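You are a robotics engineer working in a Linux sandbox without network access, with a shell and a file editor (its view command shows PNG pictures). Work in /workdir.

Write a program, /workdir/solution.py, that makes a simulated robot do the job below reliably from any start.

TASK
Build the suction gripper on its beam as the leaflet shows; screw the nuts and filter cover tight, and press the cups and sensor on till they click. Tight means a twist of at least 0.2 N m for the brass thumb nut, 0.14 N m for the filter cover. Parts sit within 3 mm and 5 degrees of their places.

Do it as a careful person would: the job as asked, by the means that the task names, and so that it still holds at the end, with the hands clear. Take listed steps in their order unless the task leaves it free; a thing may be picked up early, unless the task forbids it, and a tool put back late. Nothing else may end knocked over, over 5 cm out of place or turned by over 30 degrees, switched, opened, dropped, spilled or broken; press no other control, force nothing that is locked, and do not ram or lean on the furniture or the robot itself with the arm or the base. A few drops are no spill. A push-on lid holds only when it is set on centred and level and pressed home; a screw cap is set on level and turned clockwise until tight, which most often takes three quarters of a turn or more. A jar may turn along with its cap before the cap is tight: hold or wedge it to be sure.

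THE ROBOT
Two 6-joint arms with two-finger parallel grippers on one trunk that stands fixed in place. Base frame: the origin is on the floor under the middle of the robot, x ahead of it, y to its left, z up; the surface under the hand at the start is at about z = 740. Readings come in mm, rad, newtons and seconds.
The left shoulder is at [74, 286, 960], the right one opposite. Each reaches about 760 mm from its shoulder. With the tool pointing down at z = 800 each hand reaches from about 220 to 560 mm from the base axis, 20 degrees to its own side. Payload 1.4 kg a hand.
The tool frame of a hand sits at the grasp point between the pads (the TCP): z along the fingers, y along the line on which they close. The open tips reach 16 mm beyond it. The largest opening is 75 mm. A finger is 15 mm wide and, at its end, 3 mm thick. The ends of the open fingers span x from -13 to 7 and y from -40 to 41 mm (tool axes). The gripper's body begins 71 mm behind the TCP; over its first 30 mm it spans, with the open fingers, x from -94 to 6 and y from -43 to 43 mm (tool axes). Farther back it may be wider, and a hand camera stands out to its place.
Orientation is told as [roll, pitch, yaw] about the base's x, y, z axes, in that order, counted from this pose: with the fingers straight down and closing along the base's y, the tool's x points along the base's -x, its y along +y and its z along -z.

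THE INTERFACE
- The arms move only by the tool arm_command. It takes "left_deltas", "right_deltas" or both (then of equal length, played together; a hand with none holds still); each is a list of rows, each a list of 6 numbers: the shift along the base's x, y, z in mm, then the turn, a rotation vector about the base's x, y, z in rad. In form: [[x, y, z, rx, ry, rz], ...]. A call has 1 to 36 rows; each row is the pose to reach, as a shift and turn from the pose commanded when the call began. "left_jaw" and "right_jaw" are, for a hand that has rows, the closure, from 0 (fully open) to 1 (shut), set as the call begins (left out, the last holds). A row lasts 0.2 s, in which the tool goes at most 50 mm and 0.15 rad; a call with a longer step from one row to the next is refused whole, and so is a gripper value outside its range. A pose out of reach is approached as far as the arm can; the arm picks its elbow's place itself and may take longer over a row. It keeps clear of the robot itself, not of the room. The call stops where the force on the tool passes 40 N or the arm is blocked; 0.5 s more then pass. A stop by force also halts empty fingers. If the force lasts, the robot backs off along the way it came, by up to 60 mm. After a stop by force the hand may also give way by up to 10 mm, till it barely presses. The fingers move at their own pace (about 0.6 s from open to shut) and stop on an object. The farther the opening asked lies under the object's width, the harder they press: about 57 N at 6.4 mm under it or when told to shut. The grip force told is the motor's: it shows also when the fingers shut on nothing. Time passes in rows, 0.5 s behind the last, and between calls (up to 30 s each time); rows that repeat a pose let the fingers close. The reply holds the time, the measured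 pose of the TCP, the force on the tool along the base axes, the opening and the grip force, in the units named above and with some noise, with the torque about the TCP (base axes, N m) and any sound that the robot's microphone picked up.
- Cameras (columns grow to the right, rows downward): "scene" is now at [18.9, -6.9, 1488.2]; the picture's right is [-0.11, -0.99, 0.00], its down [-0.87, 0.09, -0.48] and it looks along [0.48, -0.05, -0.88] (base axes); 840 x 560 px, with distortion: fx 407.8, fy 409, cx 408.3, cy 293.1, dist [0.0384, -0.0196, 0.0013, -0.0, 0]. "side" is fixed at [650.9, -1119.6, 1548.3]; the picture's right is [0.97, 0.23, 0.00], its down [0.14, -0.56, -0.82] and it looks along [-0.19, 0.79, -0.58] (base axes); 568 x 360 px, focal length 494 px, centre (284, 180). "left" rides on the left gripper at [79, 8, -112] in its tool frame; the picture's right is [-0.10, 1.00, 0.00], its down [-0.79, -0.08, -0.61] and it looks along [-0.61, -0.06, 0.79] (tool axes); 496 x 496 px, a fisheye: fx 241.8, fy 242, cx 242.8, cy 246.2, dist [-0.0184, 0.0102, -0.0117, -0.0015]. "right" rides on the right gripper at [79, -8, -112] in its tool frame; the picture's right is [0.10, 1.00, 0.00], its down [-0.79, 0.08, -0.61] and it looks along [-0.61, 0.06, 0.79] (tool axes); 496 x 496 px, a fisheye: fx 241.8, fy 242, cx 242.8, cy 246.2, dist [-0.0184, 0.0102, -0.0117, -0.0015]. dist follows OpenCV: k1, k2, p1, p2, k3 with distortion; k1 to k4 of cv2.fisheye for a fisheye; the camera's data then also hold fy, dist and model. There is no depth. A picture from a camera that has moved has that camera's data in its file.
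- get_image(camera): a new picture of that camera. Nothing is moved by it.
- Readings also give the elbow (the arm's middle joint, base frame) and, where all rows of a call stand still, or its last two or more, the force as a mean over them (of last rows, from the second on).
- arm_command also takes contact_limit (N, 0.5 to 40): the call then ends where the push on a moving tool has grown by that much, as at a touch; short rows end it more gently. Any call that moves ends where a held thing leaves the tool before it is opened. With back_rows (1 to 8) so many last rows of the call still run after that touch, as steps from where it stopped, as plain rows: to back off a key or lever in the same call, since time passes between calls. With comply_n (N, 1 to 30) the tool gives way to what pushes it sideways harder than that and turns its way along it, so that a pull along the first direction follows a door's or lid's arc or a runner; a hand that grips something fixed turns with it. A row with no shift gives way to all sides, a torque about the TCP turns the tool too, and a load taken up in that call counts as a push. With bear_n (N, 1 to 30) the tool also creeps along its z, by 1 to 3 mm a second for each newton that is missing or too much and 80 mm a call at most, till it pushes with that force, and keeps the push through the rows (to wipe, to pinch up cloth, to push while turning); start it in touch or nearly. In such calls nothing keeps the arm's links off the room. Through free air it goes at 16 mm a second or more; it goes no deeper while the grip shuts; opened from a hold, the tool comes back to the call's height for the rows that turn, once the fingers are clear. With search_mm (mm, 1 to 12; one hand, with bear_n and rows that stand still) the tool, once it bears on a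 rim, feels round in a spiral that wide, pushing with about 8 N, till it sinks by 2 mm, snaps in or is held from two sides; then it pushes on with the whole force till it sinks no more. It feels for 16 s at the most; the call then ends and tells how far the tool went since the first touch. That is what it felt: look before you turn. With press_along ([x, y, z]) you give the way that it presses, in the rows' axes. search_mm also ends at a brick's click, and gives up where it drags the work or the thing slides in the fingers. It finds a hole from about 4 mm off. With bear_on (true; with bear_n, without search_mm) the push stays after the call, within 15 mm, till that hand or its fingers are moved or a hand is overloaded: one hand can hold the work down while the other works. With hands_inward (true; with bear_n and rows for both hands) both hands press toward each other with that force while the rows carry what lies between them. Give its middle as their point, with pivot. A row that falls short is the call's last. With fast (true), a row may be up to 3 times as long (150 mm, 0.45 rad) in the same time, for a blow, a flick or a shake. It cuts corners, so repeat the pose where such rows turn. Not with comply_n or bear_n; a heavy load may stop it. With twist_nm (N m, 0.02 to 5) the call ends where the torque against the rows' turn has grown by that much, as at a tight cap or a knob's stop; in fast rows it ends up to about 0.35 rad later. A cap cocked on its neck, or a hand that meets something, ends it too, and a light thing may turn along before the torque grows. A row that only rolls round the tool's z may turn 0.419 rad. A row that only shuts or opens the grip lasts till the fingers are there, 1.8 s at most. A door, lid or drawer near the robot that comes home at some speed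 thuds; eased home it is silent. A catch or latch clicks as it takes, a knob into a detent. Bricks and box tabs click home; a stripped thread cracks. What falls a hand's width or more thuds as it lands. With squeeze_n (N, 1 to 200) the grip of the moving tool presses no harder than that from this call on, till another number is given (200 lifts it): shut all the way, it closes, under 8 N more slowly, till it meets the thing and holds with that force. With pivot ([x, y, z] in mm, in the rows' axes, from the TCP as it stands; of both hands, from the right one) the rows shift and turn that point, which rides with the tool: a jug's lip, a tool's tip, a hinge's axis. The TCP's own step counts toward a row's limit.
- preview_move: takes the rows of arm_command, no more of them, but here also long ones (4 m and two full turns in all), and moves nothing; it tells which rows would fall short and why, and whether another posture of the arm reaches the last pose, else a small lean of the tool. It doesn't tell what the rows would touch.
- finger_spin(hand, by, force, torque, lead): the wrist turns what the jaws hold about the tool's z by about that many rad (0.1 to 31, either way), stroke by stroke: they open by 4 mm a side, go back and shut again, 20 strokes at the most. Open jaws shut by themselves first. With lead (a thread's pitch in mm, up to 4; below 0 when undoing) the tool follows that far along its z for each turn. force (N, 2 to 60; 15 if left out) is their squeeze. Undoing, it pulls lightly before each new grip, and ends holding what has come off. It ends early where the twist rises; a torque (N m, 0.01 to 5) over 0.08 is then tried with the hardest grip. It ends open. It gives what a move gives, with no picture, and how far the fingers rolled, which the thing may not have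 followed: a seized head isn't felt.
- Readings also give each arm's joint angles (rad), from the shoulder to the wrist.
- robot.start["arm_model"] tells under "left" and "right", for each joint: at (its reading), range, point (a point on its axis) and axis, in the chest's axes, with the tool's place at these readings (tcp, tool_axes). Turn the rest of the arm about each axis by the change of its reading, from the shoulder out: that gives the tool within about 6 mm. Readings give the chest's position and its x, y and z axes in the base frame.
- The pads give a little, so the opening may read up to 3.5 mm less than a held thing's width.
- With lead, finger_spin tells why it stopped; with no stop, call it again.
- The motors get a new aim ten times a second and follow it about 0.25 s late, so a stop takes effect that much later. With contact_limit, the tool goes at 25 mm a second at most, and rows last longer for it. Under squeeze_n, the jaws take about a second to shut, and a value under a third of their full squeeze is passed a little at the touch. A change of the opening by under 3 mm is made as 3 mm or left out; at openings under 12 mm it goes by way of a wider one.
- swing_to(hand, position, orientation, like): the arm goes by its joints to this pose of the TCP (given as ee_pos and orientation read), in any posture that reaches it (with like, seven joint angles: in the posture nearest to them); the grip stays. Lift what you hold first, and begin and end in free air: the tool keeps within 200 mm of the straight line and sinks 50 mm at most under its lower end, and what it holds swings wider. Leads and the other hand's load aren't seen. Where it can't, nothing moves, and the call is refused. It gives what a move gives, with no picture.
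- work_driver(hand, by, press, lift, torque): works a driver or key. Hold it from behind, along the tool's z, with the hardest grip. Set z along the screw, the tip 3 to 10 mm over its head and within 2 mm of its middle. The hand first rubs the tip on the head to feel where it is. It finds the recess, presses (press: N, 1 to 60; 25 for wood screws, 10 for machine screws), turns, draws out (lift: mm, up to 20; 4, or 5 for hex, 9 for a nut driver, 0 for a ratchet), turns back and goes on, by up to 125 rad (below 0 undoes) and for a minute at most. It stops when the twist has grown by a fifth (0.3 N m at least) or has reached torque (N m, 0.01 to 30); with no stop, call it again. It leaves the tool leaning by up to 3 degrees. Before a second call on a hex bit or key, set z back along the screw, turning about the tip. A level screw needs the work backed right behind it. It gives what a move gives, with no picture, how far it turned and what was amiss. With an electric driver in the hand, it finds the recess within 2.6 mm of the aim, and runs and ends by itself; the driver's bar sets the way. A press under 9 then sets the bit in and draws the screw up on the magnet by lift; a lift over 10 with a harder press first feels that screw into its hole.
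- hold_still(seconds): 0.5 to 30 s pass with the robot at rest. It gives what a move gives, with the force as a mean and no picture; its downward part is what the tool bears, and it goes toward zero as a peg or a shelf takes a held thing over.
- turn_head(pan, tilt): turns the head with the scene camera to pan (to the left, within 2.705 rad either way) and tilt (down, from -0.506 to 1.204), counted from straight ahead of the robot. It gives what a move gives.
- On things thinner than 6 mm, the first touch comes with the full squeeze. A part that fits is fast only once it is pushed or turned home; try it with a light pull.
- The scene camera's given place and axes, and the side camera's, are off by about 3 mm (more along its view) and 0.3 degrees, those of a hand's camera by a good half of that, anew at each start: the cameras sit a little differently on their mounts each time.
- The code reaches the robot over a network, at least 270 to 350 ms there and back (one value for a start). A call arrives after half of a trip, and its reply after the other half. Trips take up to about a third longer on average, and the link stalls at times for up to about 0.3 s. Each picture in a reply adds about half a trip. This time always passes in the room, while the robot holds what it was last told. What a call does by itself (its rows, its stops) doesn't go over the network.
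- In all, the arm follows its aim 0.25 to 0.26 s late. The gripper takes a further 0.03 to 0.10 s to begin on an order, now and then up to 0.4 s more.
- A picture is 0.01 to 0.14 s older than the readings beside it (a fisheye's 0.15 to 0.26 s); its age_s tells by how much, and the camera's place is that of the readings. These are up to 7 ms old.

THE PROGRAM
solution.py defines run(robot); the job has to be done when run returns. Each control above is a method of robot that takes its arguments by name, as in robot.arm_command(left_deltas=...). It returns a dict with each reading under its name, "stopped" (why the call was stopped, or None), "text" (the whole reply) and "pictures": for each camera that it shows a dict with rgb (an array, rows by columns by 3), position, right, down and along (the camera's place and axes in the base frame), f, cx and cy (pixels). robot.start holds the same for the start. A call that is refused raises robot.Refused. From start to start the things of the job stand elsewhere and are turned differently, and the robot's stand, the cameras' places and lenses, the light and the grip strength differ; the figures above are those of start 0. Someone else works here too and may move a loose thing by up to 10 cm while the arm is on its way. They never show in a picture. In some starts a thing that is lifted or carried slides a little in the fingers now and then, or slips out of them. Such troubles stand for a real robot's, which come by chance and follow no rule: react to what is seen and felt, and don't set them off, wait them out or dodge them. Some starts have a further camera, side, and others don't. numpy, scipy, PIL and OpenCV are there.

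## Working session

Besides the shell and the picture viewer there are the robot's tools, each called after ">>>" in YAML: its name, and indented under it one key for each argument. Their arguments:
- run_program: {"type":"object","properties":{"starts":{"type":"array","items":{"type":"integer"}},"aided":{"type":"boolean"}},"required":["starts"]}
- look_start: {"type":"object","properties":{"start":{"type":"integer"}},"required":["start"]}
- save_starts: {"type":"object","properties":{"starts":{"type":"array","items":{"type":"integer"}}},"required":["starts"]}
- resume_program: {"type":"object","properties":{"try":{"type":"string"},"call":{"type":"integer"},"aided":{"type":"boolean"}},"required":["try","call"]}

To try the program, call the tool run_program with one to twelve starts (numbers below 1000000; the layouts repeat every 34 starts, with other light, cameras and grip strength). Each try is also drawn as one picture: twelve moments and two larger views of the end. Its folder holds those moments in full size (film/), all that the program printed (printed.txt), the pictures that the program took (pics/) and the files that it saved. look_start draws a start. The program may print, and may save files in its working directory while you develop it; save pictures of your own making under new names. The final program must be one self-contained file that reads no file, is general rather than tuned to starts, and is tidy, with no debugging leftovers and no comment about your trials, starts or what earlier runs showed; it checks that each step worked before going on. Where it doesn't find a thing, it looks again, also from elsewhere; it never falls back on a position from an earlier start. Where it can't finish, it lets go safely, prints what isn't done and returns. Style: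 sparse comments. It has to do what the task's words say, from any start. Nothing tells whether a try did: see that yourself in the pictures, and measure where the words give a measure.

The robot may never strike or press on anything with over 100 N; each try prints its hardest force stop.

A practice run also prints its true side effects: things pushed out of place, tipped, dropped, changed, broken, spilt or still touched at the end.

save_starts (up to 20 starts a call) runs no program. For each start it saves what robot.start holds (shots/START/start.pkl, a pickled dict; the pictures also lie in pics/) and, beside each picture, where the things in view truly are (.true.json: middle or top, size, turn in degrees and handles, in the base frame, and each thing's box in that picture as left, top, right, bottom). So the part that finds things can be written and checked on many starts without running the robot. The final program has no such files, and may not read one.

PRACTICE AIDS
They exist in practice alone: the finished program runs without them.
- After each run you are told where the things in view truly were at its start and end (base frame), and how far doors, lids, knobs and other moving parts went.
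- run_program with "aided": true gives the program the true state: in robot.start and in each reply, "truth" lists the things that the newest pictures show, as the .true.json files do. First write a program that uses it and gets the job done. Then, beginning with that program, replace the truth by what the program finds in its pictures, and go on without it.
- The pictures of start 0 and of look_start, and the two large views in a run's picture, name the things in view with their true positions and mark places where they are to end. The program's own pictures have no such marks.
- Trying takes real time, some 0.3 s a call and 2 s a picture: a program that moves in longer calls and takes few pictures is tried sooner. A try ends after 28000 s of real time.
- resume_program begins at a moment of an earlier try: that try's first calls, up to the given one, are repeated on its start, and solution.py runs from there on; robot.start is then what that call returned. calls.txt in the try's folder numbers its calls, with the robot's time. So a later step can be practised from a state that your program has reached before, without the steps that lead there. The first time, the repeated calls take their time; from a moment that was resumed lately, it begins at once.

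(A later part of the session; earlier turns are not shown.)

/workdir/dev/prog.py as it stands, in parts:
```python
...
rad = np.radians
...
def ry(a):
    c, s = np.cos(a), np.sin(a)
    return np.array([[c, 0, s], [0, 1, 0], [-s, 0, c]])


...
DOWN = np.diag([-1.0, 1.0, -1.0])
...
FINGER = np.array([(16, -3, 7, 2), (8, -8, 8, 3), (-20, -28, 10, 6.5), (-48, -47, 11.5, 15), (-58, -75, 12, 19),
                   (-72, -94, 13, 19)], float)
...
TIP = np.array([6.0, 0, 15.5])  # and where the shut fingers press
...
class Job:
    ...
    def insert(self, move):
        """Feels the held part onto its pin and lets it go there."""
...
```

```bash
cd /workdir; grep -h -A13 " press cup" runs/034_start0/log.txt | cut -c1-140 | head -64; python3 - <<'E'
import sys;sys.path.insert(0,'/workdir/dev')
from prog import *
z=np.arange(16,-15,-.2);b,f=(np.interp(-z,-FINGER[:,0],FINGER[:,k]) for k in(1,2))
P=np.vstack([np.c_[b,0*z,z],np.c_[f,0*z,z],np.c_[np.arange(-3,7,.2),np.zeros(50),np.full(50,16)]])
for lean in range(0,60,10):
    X=(P-TIP)@(ry(-rad(lean))@DOWN).T;out=[]
    for dx in np.arange(-7,4.1,1):
        r=abs(X[:,0]+dx);h=np.where(r>11.4,-99,np.clip((r-10.4)/.6,-6.6,0));out.append((h-X[:,2]).max())
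    print(lean,np.round(out,1))
E
```

```text
 751 2065.7 press cup right [15. 20.]
 754 2069.8 look right 0.76 [-0.15 -0.06 -0.01 -0.02  0.03  0.  ]
 757 2075.7   force 6 [-1.27 -0.55 22.03] [-0.79  0.31  2.48]
 758 2077.2   force 9 [-1.4  -0.56 21.55] [1.69 0.33 5.46]
 759 2078.6   force 12 [-0.34 -0.52 20.49] [ 1.98 -0.45  8.47]
 760 2080.1   force 15 [ 0.02 -0.51 16.49] [ 1.6  -0.25  8.94]
 761 2081.5   force 18 [ 1.4  -0.47 13.41] [-0.27  0.02 11.44]
 762 2083.0   force 21 [ 1.78 -0.46 13.  ] [ 0.23 -0.1  14.82]
 763 2084.4   force 24 [ 2.61 -0.44 11.6 ] [-1.5  -0.04 17.68]
 764 2085.9   force 27 [ 0.83 -0.49  9.56] [ 0.99  0.11 19.76]
 765 2087.3   force 30 [ 0.54 -0.5   7.64] [ 0.45 -0.11 23.12]
 766 2088.8   force 33 [ 0.58 -0.5   4.35] [ 2.17  0.72 24.62]
 767 2090.2    ! stopped=stopped in row 3 (right hand): the arm was blocked (hand on something outside); the commanded pose is now the measu
 767 2090.2   force 36 [ 7.15 -0.67 12.4 ] [ 1.45  0.66 26.31]
--
 779 2115.6 press cup right [15. 20.]
 782 2121.4 look right 0.77 [-0.18 -1.02  0.2  -0.05  0.06 -0.07]
 791 2136.2   force 6 [-0.54  0.01 22.71] [-1.73 -0.35  2.57]
 792 2137.7   force 9 [-1.13 -0.01 22.14] [0.28 0.29 5.53]
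 793 2139.1   force 12 [-0.95 -0.   20.75] [ 0.4  -0.44  7.57]
 794 2140.6   force 15 [ 0.96  0.05 16.79] [1.38 0.28 9.21]
 795 2142.0   force 18 [ 0.35  0.03 14.33] [ 0.95  0.16 12.04]
 796 2143.4   force 21 [ 0.13  0.03 13.35] [ 1.12  0.08 14.51]
 797 2144.9   force 24 [ 0.12  0.1  12.4 ] [-0.37  0.27 18.04]
 798 2146.3   force 27 [-0.73  0.08 10.16] [-0.8   0.46 21.31]
 799 2147.8   force 30 [-1.33  0.06  7.82] [-2.17  0.49 24.21]
 800 2149.3   force 33 [-2.6   0.21  3.44] [-0.05  0.12 25.48]
 801 2150.6    ! stopped=stopped in row 3 (right hand): the arm was blocked (hand on something outside); the commanded pose is now the measu
 801 2150.6   force 36 [ 4.57  0.41 14.93] [ 0.19  0.49 26.88]
--
 813 2175.5 press cup right [15. 20.]
 816 2181.2 look right 0.77 [ 0.67 -0.68  0.52  0.05 -0.25 -0.05]
 820 2189.1    ! stopped=stopped in row 5 (right hand): the held thing left the tool; the commanded pose is now the measured one stopped in 
 820 2189.1 TROUBLE Trouble('the right arm was stopped: stopped in row 5 (right hand): the held thing left the tool; the commanded pose is n
 822 2192.8 checkpoint cpu 39
 822 2192.8 press cup right [15. 20.]
 825 2196.3 look right 0.77 [-0.56  1.13 -0.17  0.06  0.06  0.11]
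 829 2203.8   force 6 [ 1.76  0.77 24.46] [-0.51 -0.07  0.96]
 830 2205.2   force 9 [ 0.93  0.74 22.9 ] [-0.94 -0.3   3.65]
 831 2206.7   force 12 [ 0.92  1.11 22.91] [0.59 0.39 6.31]
 832 2208.2   force 15 [ 2.31  1.15 19.3 ] [ 0.6  -0.16  8.28]
 833 2209.7   force 18 [ 3.42  1.18 17.8 ] [ 1.95  0.36 10.19]
 834 2211.1   force 21 [ 4.73  1.21 15.14] [ 1.12  0.43 14.9 ]
 835 2212.6   force 24 [ 4.73  1.21 15.14] [ 1.09  0.24 16.06]
 836 2214.0   force 27 [ 3.39  1.18 12.29] [ 2.41  0.25 18.54]
 837 2215.5   force 30 [ 3.89  1.19 11.42] [ 0.87  0.47 21.52]
 838 2216.9   force 33 [3.89 1.55 9.52] [ 2.77  0.88 23.95]
 839 2218.4   force 36 [2.62 1.52 4.13] [ 3.22  0.8  24.84]
 843 2224.7 look right 0.74 [ 0.01 -1.39 -0.1  -0.09  0.05 -0.17]
--
 851 2243.3 press cup right [15. 20.]
 854 2249.2 look right 0.77 [ 0.09 -0.46  0.25  0.02 -0.08 -0.11]
 859 2258.5   force 6 [-1.    0.34 23.38] [0.7  0.04 3.26]
 860 2259.9   force 9 [-1.84  0.31 21.83] [ 1.03 -0.04  5.4 ]
 861 2261.4   force 12 [-1.34  0.33 19.27] [ 1.8  -0.22  8.11]
 862 2262.8   force 15 [-1.7   0.32 16.6 ] [ 2.14 -0.54  8.66]
 863 2264.3   force 18 [-2.3   0.3  16.03] [ 2.02 -0.27 11.79]
 864 2265.7   force 21 [-2.86  0.28 14.77] [ 1.7   0.49 14.74]
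 865 2267.2    ! heard=snap
 865 2267.2   force 24 [-4.57  0.23 12.62] [ 1.44 -0.21 18.61]
 869 2272.9 look right 0.77 [-0.07 -0.57  0.33 -0.07 -0.   -0.05]
 869 2272.9   measure cup 0.78 100 [ 0.17 -0.35 -0.52  0.45  0.78 -0.  ]
 869 2272.9 pressed True -0.52 [([549.0, -161.0, 825.0], 0, 79.0, [814.0, 837.0])]
 869 2272.9 checkpoint cpu 40
0 [-3.5 -5.2 -6.1 -6.1 -6.1 -4.9 -3.3 -1.7 -0.1  0.5  0.5  0.5]
10 [-3.5 -5.2 -5.9 -5.9 -5.9 -5.9 -5.2 -3.5 -1.8 -1.  -0.8 -0.6]
20 [-3.6 -5.2 -5.8 -5.8 -5.8 -5.8 -5.8 -5.6 -3.9 -2.5 -2.2 -1.8]
30 [-2.8 -4.1 -5.4 -5.7 -5.7 -5.7 -5.7 -5.7 -5.7 -4.7 -3.7 -3.2]
40 [-1.7 -2.7 -3.6 -4.5 -5.6 -5.6 -5.6 -5.6 -5.6 -5.6 -5.6 -4.8]
50 [-1.  -1.6 -2.3 -2.9 -3.6 -4.3 -5.1 -5.5 -5.5 -5.5 -5.5 -5.5]
```

```bash
cd /workdir; ls; wc -l src/*; cat src/60_job.py
```

```text
build.py
dev
exp
pics
runs
shots
solution.py
src
start0
tmp
   185 src/00_geom.py
   413 src/10_vision.py
    96 src/20_models.py
   384 src/30_arm.py
   273 src/40_world.py
   342 src/50_plan.py
   604 src/60_job.py
  2297 total


# ---------------------------------------------------------------- the job

SQUEEZE = {"cross arm": 200, "nut": 30, "cup": 200, "filter": 15, "cover": 25, "sensor": 30}
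CUP_HOLD = 20.5     # opening that holds a cup without closing its bore
# Height over the seat on top of the pin, the drop that tells it has entered, the push and the turns to feel with.
Feel = namedtuple("Feel", "rise drop force angles")
FEEL = {
    "cross arm": Feel(STUD_TOP - BEAM_TOP, 3.5, 3, (0.2, -0.2, 0.1, 0)),
    "nut": Feel(12.5, 3.0, 3, (0.2, -0.15, 0.2, 0)),
    "cup": Feel(NIPPLE_TOP - NIPPLE_FOOT, 3.3, 2, (0.2, -0.2, 0)),
    "filter": Feel(FILTER_PIN - FILTER_SEAT, 2.5, 3, (0.15, -0.15, 0)),
    "cover": Feel(FILTER_SEAT - COVER_SEAT, -1.5, 3, (0.2, -0.2, 0)),
    "sensor": Feel(SENSOR_PIN - BEAM_TOP, 3.0, 3, (0.07, -0.07, 0.04, 0)),
}
HOPS = [(0, 0), (-2, 0), (2, 0), (0, 1.5), (0, -1.5), (-4, 0), (4, 0), (-2, 1.5), (2, -1.5), (2, 1.5), (-2, -1.5)]
LOOSE_HEIGHT = {"cross arm": 2, "nut": 9, "cup": 4.5, "filter": 2.5, "cover": 9, "sensor": 7}   # when just set on
TIGHT = {"nut": 0.2, "cover": 0.14}


class Job:
    def __init__(self, robot):
        self.robot, self.arms, self.world = robot, [Arm(robot, name) for name in SIDE], None
        self.unparked, self.active = list(self.arms), None
        self.held = self.hold = self.first_hold = self.handle = None
        self.bias, self.sought, self.last_seen = {}, 0, None

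    # ---- moving

    def park(self, arm):
        target = tool_pose((270, -330 * SIDE[arm.name], 980), 0, 0.1)
        if self.world is None:
            arm.glide(target)
        else:
            self.fly(arm, target)
        self.unparked.remove(arm)

    def travel(self, arm, target, opening=None):
        for other in [other for other in self.unparked if other is not arm]:
            self.park(other)
        self.unparked, self.active = [arm], arm
        self.fly(arm, target, opening)

    def fly(self, arm, target, opening=None):
        """Lifts the hand, swings it over whatever lies between and lowers it to the target."""
        start, centre, relief = arm.tool, shoulder(arm.name), Relief(self.world)
        cloud = hand_cloud(arm.name, round(max(arm.opening, opening or 0)))
        if self.held:
            cloud = np.vstack([cloud, apply(self.hold, self.held.shape.edges(UP)[0])])
        a, b = (bearing(T[:3, 3] - centre) for T in (start, target))
        A, B, step = turned(start, -a, centre), turned(target, -b, centre), gap(start, target)
        turn = yaw_of(B) - yaw_of(A)
        shares = np.linspace(0, 1, int(max(norm(step[:3]) / 25, norm(step[3:]) / 0.1, abs(turn) / 0.1)) + 2)
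        path = np.array([self.reachable(arm, turned(blend(A, B, t, turn), a + t * (b - a), centre), cloud) for t in shares])
        need = maximum_filter1d(path[:, 2, 3] + 16 - relief.headroom(path, cloud), 5)
        need = np.minimum(np.maximum.accumulate(need), np.maximum.accumulate(need[::-1])[::-1])
        path = [self.reachable(arm, raised(T, max(z - T[2, 3], 0)), cloud) for T, z in zip(path, need)]
        if path[0][2, 3] > start[2, 3] + 8:
            arm.glide(raised(start, min(25, path[0][2, 3] - start[2, 3])), path[0], speed=110, free=False)
        if path[-1][2, 3] > target[2, 3] + 8:
            arm.glide(*path[1:], opening=opening)
            arm.glide(target, speed=110)
        else:
            arm.glide(*path[1:-1], target, opening=opening)

    def reachable(self, arm, T, cloud):
        """The pose, moved off the wall and toward or from the shoulder as far as it has to be."""
        T = shifted(T, [0, min(self.world.wall - 12 - apply(T, cloud)[:, 1].max(), 0), 0])
        way = unit((T[:3, 3] - shoulder(arm.name)) * [1, 1, 0])
        shifts = np.arange(0, 150, 3).repeat(2) * np.tile([-1, 1], 50)
        poses = shifted(np.tile(T, (len(shifts), 1, 1)), np.outer(shifts, way))
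        return poses[np.minimum(arm.slack(poses), 0.12).argmax()]

    def rise(self, arm, height, opening=None):
        cloud = hand_cloud(arm.name, round(arm.opening))
        arm.glide(raised(arm.tool, height / 2), self.reachable(arm, raised(arm.tool, height), cloud),
                  speed=60, opening=opening, free=False)

    # ---- looking

    def follow(self):
        if self.held:
            self.held.T = self.active.tool @ self.hold

    def look(self, arm):
        view = arm.picture()
        view.balance(self.world.beam.p)
        self.follow()
        C0 = view.C
        marks = self.world.marks
        view.score = arm.calibrate(view, marks, self.world.bodies(*marks) + [self.held] * bool(self.held))
        note('look', arm.name, view.score, deg(gap(C0, view.C)))
        self.follow()
        return view

    def find_beam(self):
        score, beam = find_beam(View(self.robot.start["pictures"]["scene"]))
        for pan in (0.0, -0.3, 0.3):
            if score > 0.45:
                break
            for arm in list(self.unparked):
                self.park(arm)
            self.robot.turn_head(pan=pan, tilt=1.0)
            score, beam = find_beam(View(self.robot.get_image(camera="scene")["pictures"]["scene"]))
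        note('beam', score, beam and beam.p)
        if score < 0.35:
            raise Trouble("the beam was not found")
        return beam

    def survey(self, shift=0.0):
        """Pictures of the whole table from both hands."""
        views, beam = [], self.world.beam.p
        for arm in sorted(self.arms, key=lambda arm: arm not in self.unparked):
            side = -SIDE[arm.name]
            stations = [(-150, 170, 960, -0.2, 5), (-190, 310, 940, 0, -8), (-190, 80, 940, -0.3, -8), (-50, 170, 900, -0.9, 25),
                        (-40, 170, 900, 0.6, 25), (10, 310, 920, 0, 12), (0, 90, 910, -0.4, 15)]
            for n, (x, y, z, heading, lean) in enumerate(stations):
                poses = [tool_pose((beam[0] + x, beam[1] + side * y, z), side * (heading + shift), rad(more))
                         for more in range(lean, 50, 3)]
                self.travel(arm, next((T for T in poses if arm.slack(T) > 0.15), poses[-1]), 75)
                view = self.look(arm)
                snap(f's{n}', view, [self.world.beam])
                if view.score:
                    views.append(view)
                elif n < 7:
                    stations.append(stations[n])
        if len(views) < 4:
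            raise Trouble("the hands' cameras do not find the beam")
        return views

    def begin(self):
        beam = self.find_beam()
        for arm in self.arms:
            score, seat = arm.seat_camera(View(self.robot.start["pictures"][arm.name]))
            note('seat', arm.name, score)
            arm.seat = seat if score > 0.35 else arm.seat
        if self.arms[0] in self.unparked:
            self.park(self.arms[0])
        self.world = World(beam)
        views = self.survey()
        self.world.map_table(views)
        self.world.search(views)

    def inspect(self, point):
        """Close pictures of a place from three sides."""
        relief, views = Relief(self.world), []
        point = np.r_[point[:2], TABLE + 125]
        tables = [(rate(arm, relief, point, HEADINGS, 75) + 0.5 * (arm is not self.active), arm) for arm in self.arms]
        costs, arm = min(tables, key=lambda table: table[0].min())
        while not np.isfinite(costs.min()) and point[0] > 200:
            point = point - [25, 0, 0]
            costs = rate(arm, relief, point, HEADINGS, 75)
        costs = costs + 2 * lean_cost(LEANS + rad(18))
        for _ in range(3):
            i, k = lowest_index(costs)
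            if np.isfinite(costs[i, k]):
                self.travel(arm, grasp_pose(point, HEADINGS[i], LEANS[k]), 75)
                views.append(self.look(arm))
                snap('inspect', views[-1], self.world.loose + self.world.fitted, self.world.bodies())
            costs = costs + 10 * np.exp(-(wrap(HEADINGS - HEADINGS[i]) / rad(40))**2)[:, None]
        return views

    def find_missing(self, kind):
        """Looks for lost parts: where one was last seen, then all over the table."""
        def lost():
            return sum(map(self.world.missing, NEEDED))

        if lost() > self.sought or self.world.missing(kind):
            if self.last_seen is not None:
                self.world.search(self.inspect(self.last_seen))
            for shift in (0.3, -0.3):
                if lost() > self.sought or self.world.missing(kind):
                    self.world.search(self.survey(shift))
        self.sought, self.last_seen = lost(), None

    def refit(self, arm, view, part):
        """Fits a loose part anew in a view. Returns whether it is still there."""
        S = np.diag([part.doubt, part.doubt, 0.1] + [1e-4 if part.upright else 0.03] * 2
                    + [1e-4 if part.upright and part.kind in ROUND else 0.03 * part.doubt])**2
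        S[:3, :3] += arm.doubt_at(view, part.centre)
        others = self.world.around(part)
        fit = view.fit([part], others, S, (6, 4, 3, 2, 2), part.centre)
        if fit.score < 0.55:
            S[:2, :2] += 25 * np.eye(2)
            wide = view.fit([part], others, S, (14, 10, 6, 4, 3, 2, 2), part.centre)
            fit = wide if wide.score > fit.score + 0.12 else fit
        note('  refit', part.kind, fit.score, int(fit.count), deg(fit.x), part.centre)
        snap('refit', view, [part.moved(fit.D)], others)
        if self.world.absent(view, part, fit):
            return False
        if fit.score > 0.25 and fit.count > 15:
            part.T, part.doubt = fit.D @ part.T, min(part.doubt, 0.8)
        return True

    def lose(self, part, view):
        self.world.loose.remove(part)
        self.last_seen = part.centre
        for found in self.world.search([view]):
            found.doubt = 3.0
        raise Trouble(f"the {part.kind} is not where it was")

    def sight(self, arm, seat=None):
        """Measures how the held part sits in the fingers, and where its seat is."""
        view, part = self.look(arm), self.held
        others = self.world.around(part)
        if seat is not None and seat.parent is not self.world.beam:
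            bar = seat.parent
            bar.T = bar.home @ pose(rz(yaw_of(inv(bar.home) @ bar.T)))
            fit = view.fit([bar], self.world.around(bar) + [part], [0.3, 0.3, 0.1, 0.003, 0.003, 0.02], (4, 3, 2, 2))
            note('  parent', fit.score, int(fit.count), deg(fit.x))
            bar.T = fit.D @ bar.T if fit.score > 0.3 else bar.T
        part.T = arm.tool @ self.first_hold
        ray, R = unit(part.centre - view.eye), arm.tool[:3, :3]
        S = np.diag([1.5] * 3 + [0.025, 0.025, 1e-4 if part.kind in ROUND else 0.02])**2
        S[:3, :3] -= 2.24 * np.outer(ray, ray)
        fit = view.fit([part], others, S, (5, 3, 2, 2), part.centre)
        note('  held', part.kind, fit.score, int(fit.count), deg(fit.x), arm.opening)
        if fit.score < 0.55:
            S[:3, :3] += 9 * (np.eye(3) - np.outer(R[:, 1], R[:, 1]))
            S[3:, 3:] += 0.15**2 * np.outer(R[:, 1], R[:, 1])
            starts = [np.r_[0, 0, -down, turn * R[:, 1]] for down in (0, 4) for turn in (0, -0.15, 0.15)]
            slid = max((view.fit([part], others, S, (10, 7, 5, 3, 2, 2), part.centre, x) for x in starts), key=lambda f: f.score)
            note('  slid?', slid.score, int(slid.count), deg(slid.x))
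            if slid.score > max(fit.score + 0.15, 0.35):
                fit, self.first_hold = slid, inv(arm.tool) @ slid.D @ part.T
        snap('held', view, [part.moved(fit.D)], others)
        if self.world.absent(view, part, fit):
            self.held, self.last_seen = None, part.centre
            raise Trouble(f"the {part.kind} is not in the fingers")
        part.T = fit.D @ part.T if fit.score > 0.2 else part.T
        self.hold = inv(arm.tool) @ part.T
        return view

    def measure(self, arm, seat):
        """Fits a part that was set on its seat. Returns its height over the seat, or None where it isn't there."""
        view, others = self.look(arm), self.world.around(seat)
        spread = [0.6, 0.6, 3, 0.04, 0.04, 1e-4 if seat.kind in ROUND else 0.03]
        if seat.kind == "cross arm":
            spread[3:5] = 0.02, 0.02
        starts = [np.r_[0, 0, dz, 0, 0, 0] for dz in (0, -3, 3)]
        fit = max((view.fit([seat], others, spread, (5, 3, 2, 2), start=x) for x in starts), key=lambda f: f.score)
        snap('measure', view, [seat.moved(fit.D)], others)
        note('  measure', seat.kind, fit.score, int(fit.count), deg(gap(seat.home, fit.D @ seat.T)))
        if self.world.absent(view, seat, fit):
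            return None
        seat.T = fit.D @ seat.T if fit.score > 0.2 else seat.T
        return seat.p[2] - seat.home[2, 3]

    # ---- handling

    def pick(self, move):
        part, arm, handle = move.part, move.hold.arm, move.hold.handle

        def grasp():
            point, headings = closings(part, handle)
            return grasp_pose(point, headings[abs(wrap(headings - move.heading)).argmin()], move.lean)

        def in_sight(height):
            eye = (raised(grasp(), height) @ arm.mount)[:3, 3]
            return np.mean(cast([part] + self.world.around(part), eye, unit(inner - eye))[2] == 0)

        inner = apply(part.T, part.shape.centre + 0.7 * (part.shape.hull - part.shape.centre))
        heights = [h for h in (45, 65, 85, 105) if h == 45 or arm.slack(raised(grasp(), h)) > 0.06]
        over = max(heights, key=lambda h: min(in_sight(h), 0.75))
        cloud = hand_cloud(arm.name, round(move.hold.opening))
        self.travel(arm, self.reachable(arm, raised(grasp(), over), cloud), move.hold.opening)
        for height in (13, 0):
            view, before = self.look(arm), part.centre
            if not self.refit(arm, view, part):
                self.lose(part, view)
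            if self.world.recheck(view, part.centre, part):
                self.last_seen = part.centre
                self.world.search([view])
                raise Trouble("a part nearby has been moved")
            if norm(part.centre - before) > 4 and Relief(self.world, part).clearance(grasp()[None], cloud)[0] < 1.5:
                raise Trouble(f"no room for the fingers at the {part.kind}")
            lead = [raised(grasp(), min(over - 5, 40))] if norm(part.centre - before) > 3 and height else []
            arm.glide(*lead, raised(grasp(), height), speed=80 if height else 50)
        arm.settle(grasp(), (1.0, 1.0, 0.8, 0.02), GRIP)
        note('at grasp', deg(gap(grasp(), arm.tool)))
        soft = part.kind == "cup"
        arm.grip(CUP_HOLD if soft else 0, 6, squeeze_n=SQUEEZE[part.kind])
        note('closed', arm.opening, arm.reply[arm.name + '_grip_force'], true_of(part))
        if not soft and not handle.width - 4.5 < arm.opening < handle.width + 3:
            arm.grip(move.hold.opening)
            part.doubt = 4.0
            raise Trouble(f"the fingers did not take the {part.kind}")
        self.world.loose.remove(part)
        self.held, self.handle, self.hold = part, handle, self.squared(part, handle, inv(arm.tool) @ part.T)
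        self.first_hold = self.hold
        part.squash = min((arm.opening + 0.8) / handle.width, 1) if soft else 1

    @staticmethod
    def squared(part, handle, hold):
        """A part's pose in the tool's axes once the fingers have centred it and turned it square."""
        R, point = hold[:3, :3], apply(hold, handle.point)
        if handle.axis is None:
            R = expm(-np.arcsin(R[1, 2]) * unit(np.cross(R[:, 2], [0, 1, 0]))) @ R
            R = R @ rz(np.arctan2(-R[1, 0], R[1, 1])) if part.kind in ROUND else R
        else:
            across = R[:, handle.axis] * np.sign(R[1, handle.axis])
            R = expm(np.cross(across, [0, 1, 0])) @ R
        return pose(R, point * [1, 0, 1] - R @ handle.point)

    def release(self, arm, opening):
        arm.grip(CUP_HOLD if self.held.kind == "cup" else 0, 2)
        self.follow()
        part, self.held = self.held, None
        arm.grip(opening, 4)
        part.squash = 1
        return part

    def put(self, move):
        arm, part = move.hold.arm, self.held

        def goal(height):
            T = grasp_pose(np.r_[move.spot, TABLE], move.end_heading, move.end_lean)
            return raised(T, TABLE + height - apply(T @ self.hold, part.shape.hull)[:, 2].min())

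        self.travel(arm, goal(20))
        self.sight(arm)
        arm.glide(goal(2.5), speed=50)
        arm.settle(goal(2), (3, 3, 1, 0.05), GRIP, 3)
        arm.send(arm.dip_commands(apply(arm.tool, GRIP), 3))
        note('put', apply(arm.tool @ self.hold, part.shape.hull)[:, 2].min(), arm.force)
        self.release(arm, move.hold.opening)
        R = part.T[:3, :3]
        if part.kind in ROUND and abs(R[2, 2]) < 0.7:
            R = rz(bearing(R[:, 2])) @ ry(rad(84 if part.kind == "cup" else 90))
        else:
            k = abs(R[2]).argmax()
            axis = np.cross(R[:, k] * np.sign(R[2, k]), UP)
            R = expm(unit(axis) * np.arcsin(norm(axis))) @ R
        swing = 0.6 * (R - part.T[:3, :3]) @ part.shape.centre
        part = self.world.resting(part.kind, R, (part.centre + swing)[:2])
        part.doubt = 3.0
        self.world.loose.append(part)
        self.rise(arm, 40)
        view = self.look(arm)
        if not self.refit(arm, view, part):
            self.lose(part, view)
        part.doubt = 2.5

    def insert(self, move):
        """Feels the held part onto its pin and lets it go there."""
        arm, seat, part, feel = move.hold.arm, move.seat, self.held, FEEL[move.part.kind]
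        ahead = rz(move.end_heading)

        def goal(height, offset=(0, 0)):
            if part.kind in ROUND:
                S = pose(rz(move.end_heading - yaw_of(inv(self.hold))), seat.home[:3, 3])
            else:
                S = min((seat.home @ pose(rz(turn)) for turn in (0, np.pi)),
                        key=lambda S: abs(wrap(yaw_of(S @ inv(self.hold)) - move.end_heading)))
            return shifted(S @ inv(self.hold), ahead @ [*offset, height])

        def foot():
            return apply(arm.tool, self.hold[:3, 3])

        clear = 29 if part.kind == "cover" else feel.rise
        self.travel(arm, goal(clear + 14))
        self.sight(arm, seat)
        if part.kind == "cover":
            arm.glide(goal(clear + 4), speed=40)
            arm.settle(goal(clear + 3), (0.8, 0.8, 1.5, 0.02), self.hold[:3, 3])
        bias = self.bias.setdefault((arm.name, part.kind), np.array([0.6, 0.0]))
        for hop in HOPS:
            offset = bias + hop
            arm.glide(goal(feel.rise + 3.2, offset), speed=40)
            for again in (True, False):
                hover = goal(feel.rise + 1.8, offset + [0.4, 0])
                arm.settle(hover, (0.4, 0.35, 0.8, 0.02), self.hold[:3, 3], 5)
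                if again:
                    self.sight(arm, seat)
            note('hover', offset, (foot() - seat.home[:3, 3]) @ ahead, np.degrees((arm.tool @ self.hold)[:2, 2]), true_of(part))
            arm.twirl(goal(feel.rise - (part.kind == "cup"), offset), foot(), 2.3, feel.force, feel.angles)
            note('twirl', part.kind, (foot() - seat.home[:3, 3]) @ ahead, arm.force @ ahead, arm.opening)
            if foot()[2] < seat.home[2, 3] + feel.rise - feel.drop:
                break
            self.rise(arm, 5)
        else:
            raise Trouble(f"the {part.kind} does not find its pin")
        bias += 0.4 * np.array(hop)
        probe_note(self, arm, seat, ahead)
        if part.kind in ("cross arm", "filter", "sensor"):
            for height, force in ((9, 4), (0, 4), (0, 7))[part.kind != "cross arm":]:
                arm.push(goal(height), foot(), force)
                note('push', (foot() - seat.home[:3, 3]) @ ahead, arm.force @ ahead)
        self.release(arm, self.handle.width + 12)
        seat.T, seat.filled = raised(seat.home, {"nut": 6, "cover": 6, "cup": 1.5, "sensor": 3}.get(part.kind, 0)), True
        self.rise(arm, 32)
        height = self.measure(arm, seat)
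        if height is None or height > LOOSE_HEIGHT[seat.kind] or tilt_of(seat.T) > (0.06 if seat.kind == "cross arm" else 0.2):
            self.examine(seat)

    def examine(self, seat):
        """Looks at a doubtful part from all sides, and counts it loose or lost unless it sits on its seat."""
        views, others, tried = self.inspect(seat.p), self.world.around(seat), []
        for height in (0, 4, 8, FEEL[seat.kind].rise):
            part = Part(seat.kind, raised(seat.home, height))
            spread = [1.0, 1.0, 2.0, 0.05, 0.05, 1e-4 if seat.kind in ROUND else 0.04]
            locate(views, part, others, spread, (5, 3, 2))
            tried.append((locate(views, part, others, spread, (3, 2)), part))
        score, part = max(tried, key=lambda t: t[0])
        off = gap(seat.home, part.T)
        note('examine', seat.kind, score, deg(off))
        if score > 0.35 and off[2] < LOOSE_HEIGHT[seat.kind] and norm(off[:2]) < 2.5 and tilt_of(part.T) < 0.17:
            seat.T = part.T
            return
        seat.filled, seat.T, self.last_seen = False, seat.home, seat.p
        if score > 0.35:
            self.world.loose.append(part)
        else:
            self.world.search(views)
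        raise Trouble(f"the {seat.kind} does not sit on its seat")

    def screw(self, seat):
        handle = HANDLES[seat.kind][0]
        opening, home = handle.width + 13, seat.home[:3, 3]
        arm, lean, first, last = Planner(self.world, self.arms).sweep(seat, opening)
        sweep, middle, feed = first - last, (first + last) / 2, (1.0 if seat.kind == "nut" else 1.6) / (2 * np.pi)
        note('screw', seat.kind, arm.name, np.degrees([lean, first, last]))

        def at(heading):
            return grasp_pose(home + UP * (height + handle.point[2]), heading, lean)

        def turn(to, opening, wait, force=0.0, **options):
            heading = middle + wrap(yaw_of(arm.tool) - middle)
            reply = arm.stroke(at(heading), home, to - heading, opening, wait, force, **options)
            return reply["stopped"], wrap(yaw_of(arm.tool) - middle) + middle - heading

        def measured():
            arm.grip(opening, 3)
            found = self.measure(arm, seat)
            if found is None:
                self.rise(arm, 35)
                self.examine(seat)
            return np.clip(seat.p[2] - home[2], 0, 9)

        height, budget = np.clip(seat.p[2] - home[2], 0, 9), 12 * 2 * np.pi
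        self.travel(arm, raised(at(first), 35), opening)
        height = measured()
        arm.glide(at(first), speed=50)
        arm.settle(at(first), point=GRIP)
        unseen = 0.0
        while budget > 0:
            stopped, angle = turn(last, 0, 5, 3 * (height > 4.5), squeeze_n=20, twist_nm=0.15)
            note('stroke', np.degrees(angle), (apply(arm.tool, GRIP) - home) @ rz(middle), arm.force, arm.twist_about(home), arm.opening, height)
            budget, unseen, height = budget - sweep, unseen - angle, max(height + feed * angle, 0)
            if stopped or unseen > (2.5 if height > 4.5 else 7):
                arm.grip(0, 2)
                height, unseen = measured(), 0.0
            if stopped and height > 2.5:
                turn(middle, opening, 1)
                turn(first, 0, 5, squeeze_n=20)
            elif stopped:
                turn(min(middle + rad(25), first), opening, 1)
                arm.settle(at(yaw_of(arm.tool)), (0.7, 0.7, 1, 0.03), GRIP)
                seat.fast = self.tighten(arm, home, 1.5 * TIGHT[seat.kind] + 0.13 + 0.15 * np.sin(abs(lean)))
                arm.grip(0, 2)
                if seat.fast:
                    break
            turn(first, opening, 3)
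        arm.grip(opening, 3)
        self.rise(arm, 32)
        height = self.measure(arm, seat)
        seat.fast = seat.fast and height is not None and height < 2.5
        if not seat.fast:
            self.examine(seat)
            raise Trouble(f"the {seat.kind} is not tight")
        seat.T = seat.home

    @staticmethod
    def tighten(arm, centre, torque):
        """Turns in small steps with the hardest grip. Returns whether the torque was reached."""
        arm.grip(0, 6, squeeze_n=200)
        start, twists = arm.tool, [0]
        for angle in rad(np.arange(4, 49, 4)):
            reply = arm.send(arm.commands_for([turned(start, -angle, centre)])[0] * 4)
            twists.append(arm.twist_about(centre))
            note('  tighten', np.degrees([angle, yaw_of(arm.tool) - yaw_of(start)]), twists[-1], arm.force, arm.opening)
            if reply["stopped"] or np.mean(twists[-2:]) > torque or twists[-1] > torque + 0.1:
                return not reply["stopped"]
        return False

    def press(self, seat):
        """Presses a part home with the shut fingers."""
        top = seat.shape.hull[:, 2].max()
        arm, heading, lean = Planner(self.world, self.arms).stance(seat.home[:3, 3] + UP * top, 0, TIP, seat)
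        note('press', seat.kind, arm.name, np.degrees([heading, lean]))

        def above(height):
            return grasp_pose(np.r_[seat.home[:2, 3], seat.p[2] + top + height], heading, lean, TIP)

        self.travel(arm, above(18))
        arm.grip(0, 4, squeeze_n=10)
        self.look(arm)
        arm.glide(above(3), speed=40)
        arm.settle(above(2), (0.8, 0.7, 1, 0.03), TIP)
        tip = apply(arm.tool, TIP)
        arm.send(arm.dip_commands(tip, 3))
        rest = arm.rest_command()
        for force in range(6, 37, 3):
            reply = arm.send(arm.bearing_down([rest] * 3, tip, force))
            note('  force', force, (apply(arm.tool, TIP) - seat.home[:3, 3]) @ rz(heading), arm.force @ rz(heading))
            seat.fast = any(sound in str(reply.get("heard")) for sound in ("snap", "click"))
            if seat.fast or reply["stopped"]:
                break
        arm.send([q for share in (0.6, 0.3, 0) for q in arm.bearing_down([rest] * 2, tip, share * force)])
        arm.unsettle(0.08)
        self.rise(arm, 20)
        arm.grip(50, 3)
        seat.T = seat.home
        height = self.measure(arm, seat)
        note('pressed', seat.fast, height, true_of(seat))
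        if not seat.fast or height is None:
            seat.fast = False
            self.examine(seat)
            raise Trouble(f"the {seat.kind} did not click")
        seat.T = seat.home

    # ---- the whole

    def step(self, kind):
        """Does the next thing toward fitting all parts of a kind."""
        for seat in self.world.fitted:
            if not seat.fast and seat.kind in TIGHT:
                return self.screw(seat)
            if not seat.fast and seat.kind in ("cup", "sensor"):
                return self.press(seat)
        self.find_missing(kind)
        if not any(part.kind == kind for part in self.world.loose):
            raise Trouble(f"no {kind} was found")
        move = Planner(self.world, self.arms).next_move(kind)
        if move.part is None:
            self.world.loose = [part for part in self.world.loose if part.kind != kind]
            raise Trouble(f"no {kind} can be reached")
        note('=====', describe(move))
        self.pick(move)
        if move.seat is None:
            return self.put(move)
        self.insert(move)
        move.seat.fast = kind in ("cross arm", "filter")

    def recover(self):
        """Lifts the hand clear and sets down what it still holds."""
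        arm = self.active
        arm.unsettle(0.08)
        arm.send([arm.rest_command()] * 2)
        self.rise(arm, 30)
        if self.held:
            self.sight(arm)
            move = Planner(self.world, self.arms).unloading(arm, self.held, self.handle)
            if move.part is None:
                raise Trouble(f"no place for the {self.held.kind}")
            note('===== unload', describe(move))
            self.put(move)

    def build(self):
        self.begin()
        for kind in NEEDED:
            setbacks, steps, shaken = 0, 0, False
            while shaken or not all(seat.fast for seat in self.world.seats if seat.kind == kind):
                checkpoint(self, shaken)
                try:
                    steps += 1
                    if shaken:
                        self.recover()
                    else:
                        self.step(kind)
                    shaken = False
                except (Trouble, self.robot.Refused) as trouble:
                    note('TROUBLE', repr(trouble))
                    setbacks, shaken = setbacks + 1, True
                    if setbacks > 8 + 2 * NEEDED[kind]:
                        raise Trouble(str(trouble))
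                if steps > 40 + 12 * NEEDED[kind]:
                    raise Trouble(f"the {kind} takes too many tries")

    def withdraw(self):
        """Lets go of anything held, low over the table, and takes the hands away."""
        for _ in range(3):
            try:
                if self.held:
                    self.recover()
                for arm in list(self.unparked):
                    self.park(arm)
                return
            except (Trouble, self.robot.Refused):
                continue


def run(robot):
    robot = tap(robot)
    job = Job(robot)
    job = restored(job)
    try:
        job.build()
    except (Trouble, robot.Refused) as trouble:
        print("Stopped:", trouble)
    job.withdraw()
    left = [seat.kind for seat in job.world.seats if not seat.fast] if job.world else list(NEEDED)
    print("Not done: " + ", ".join(left) if left else "The suction gripper is built.")
```

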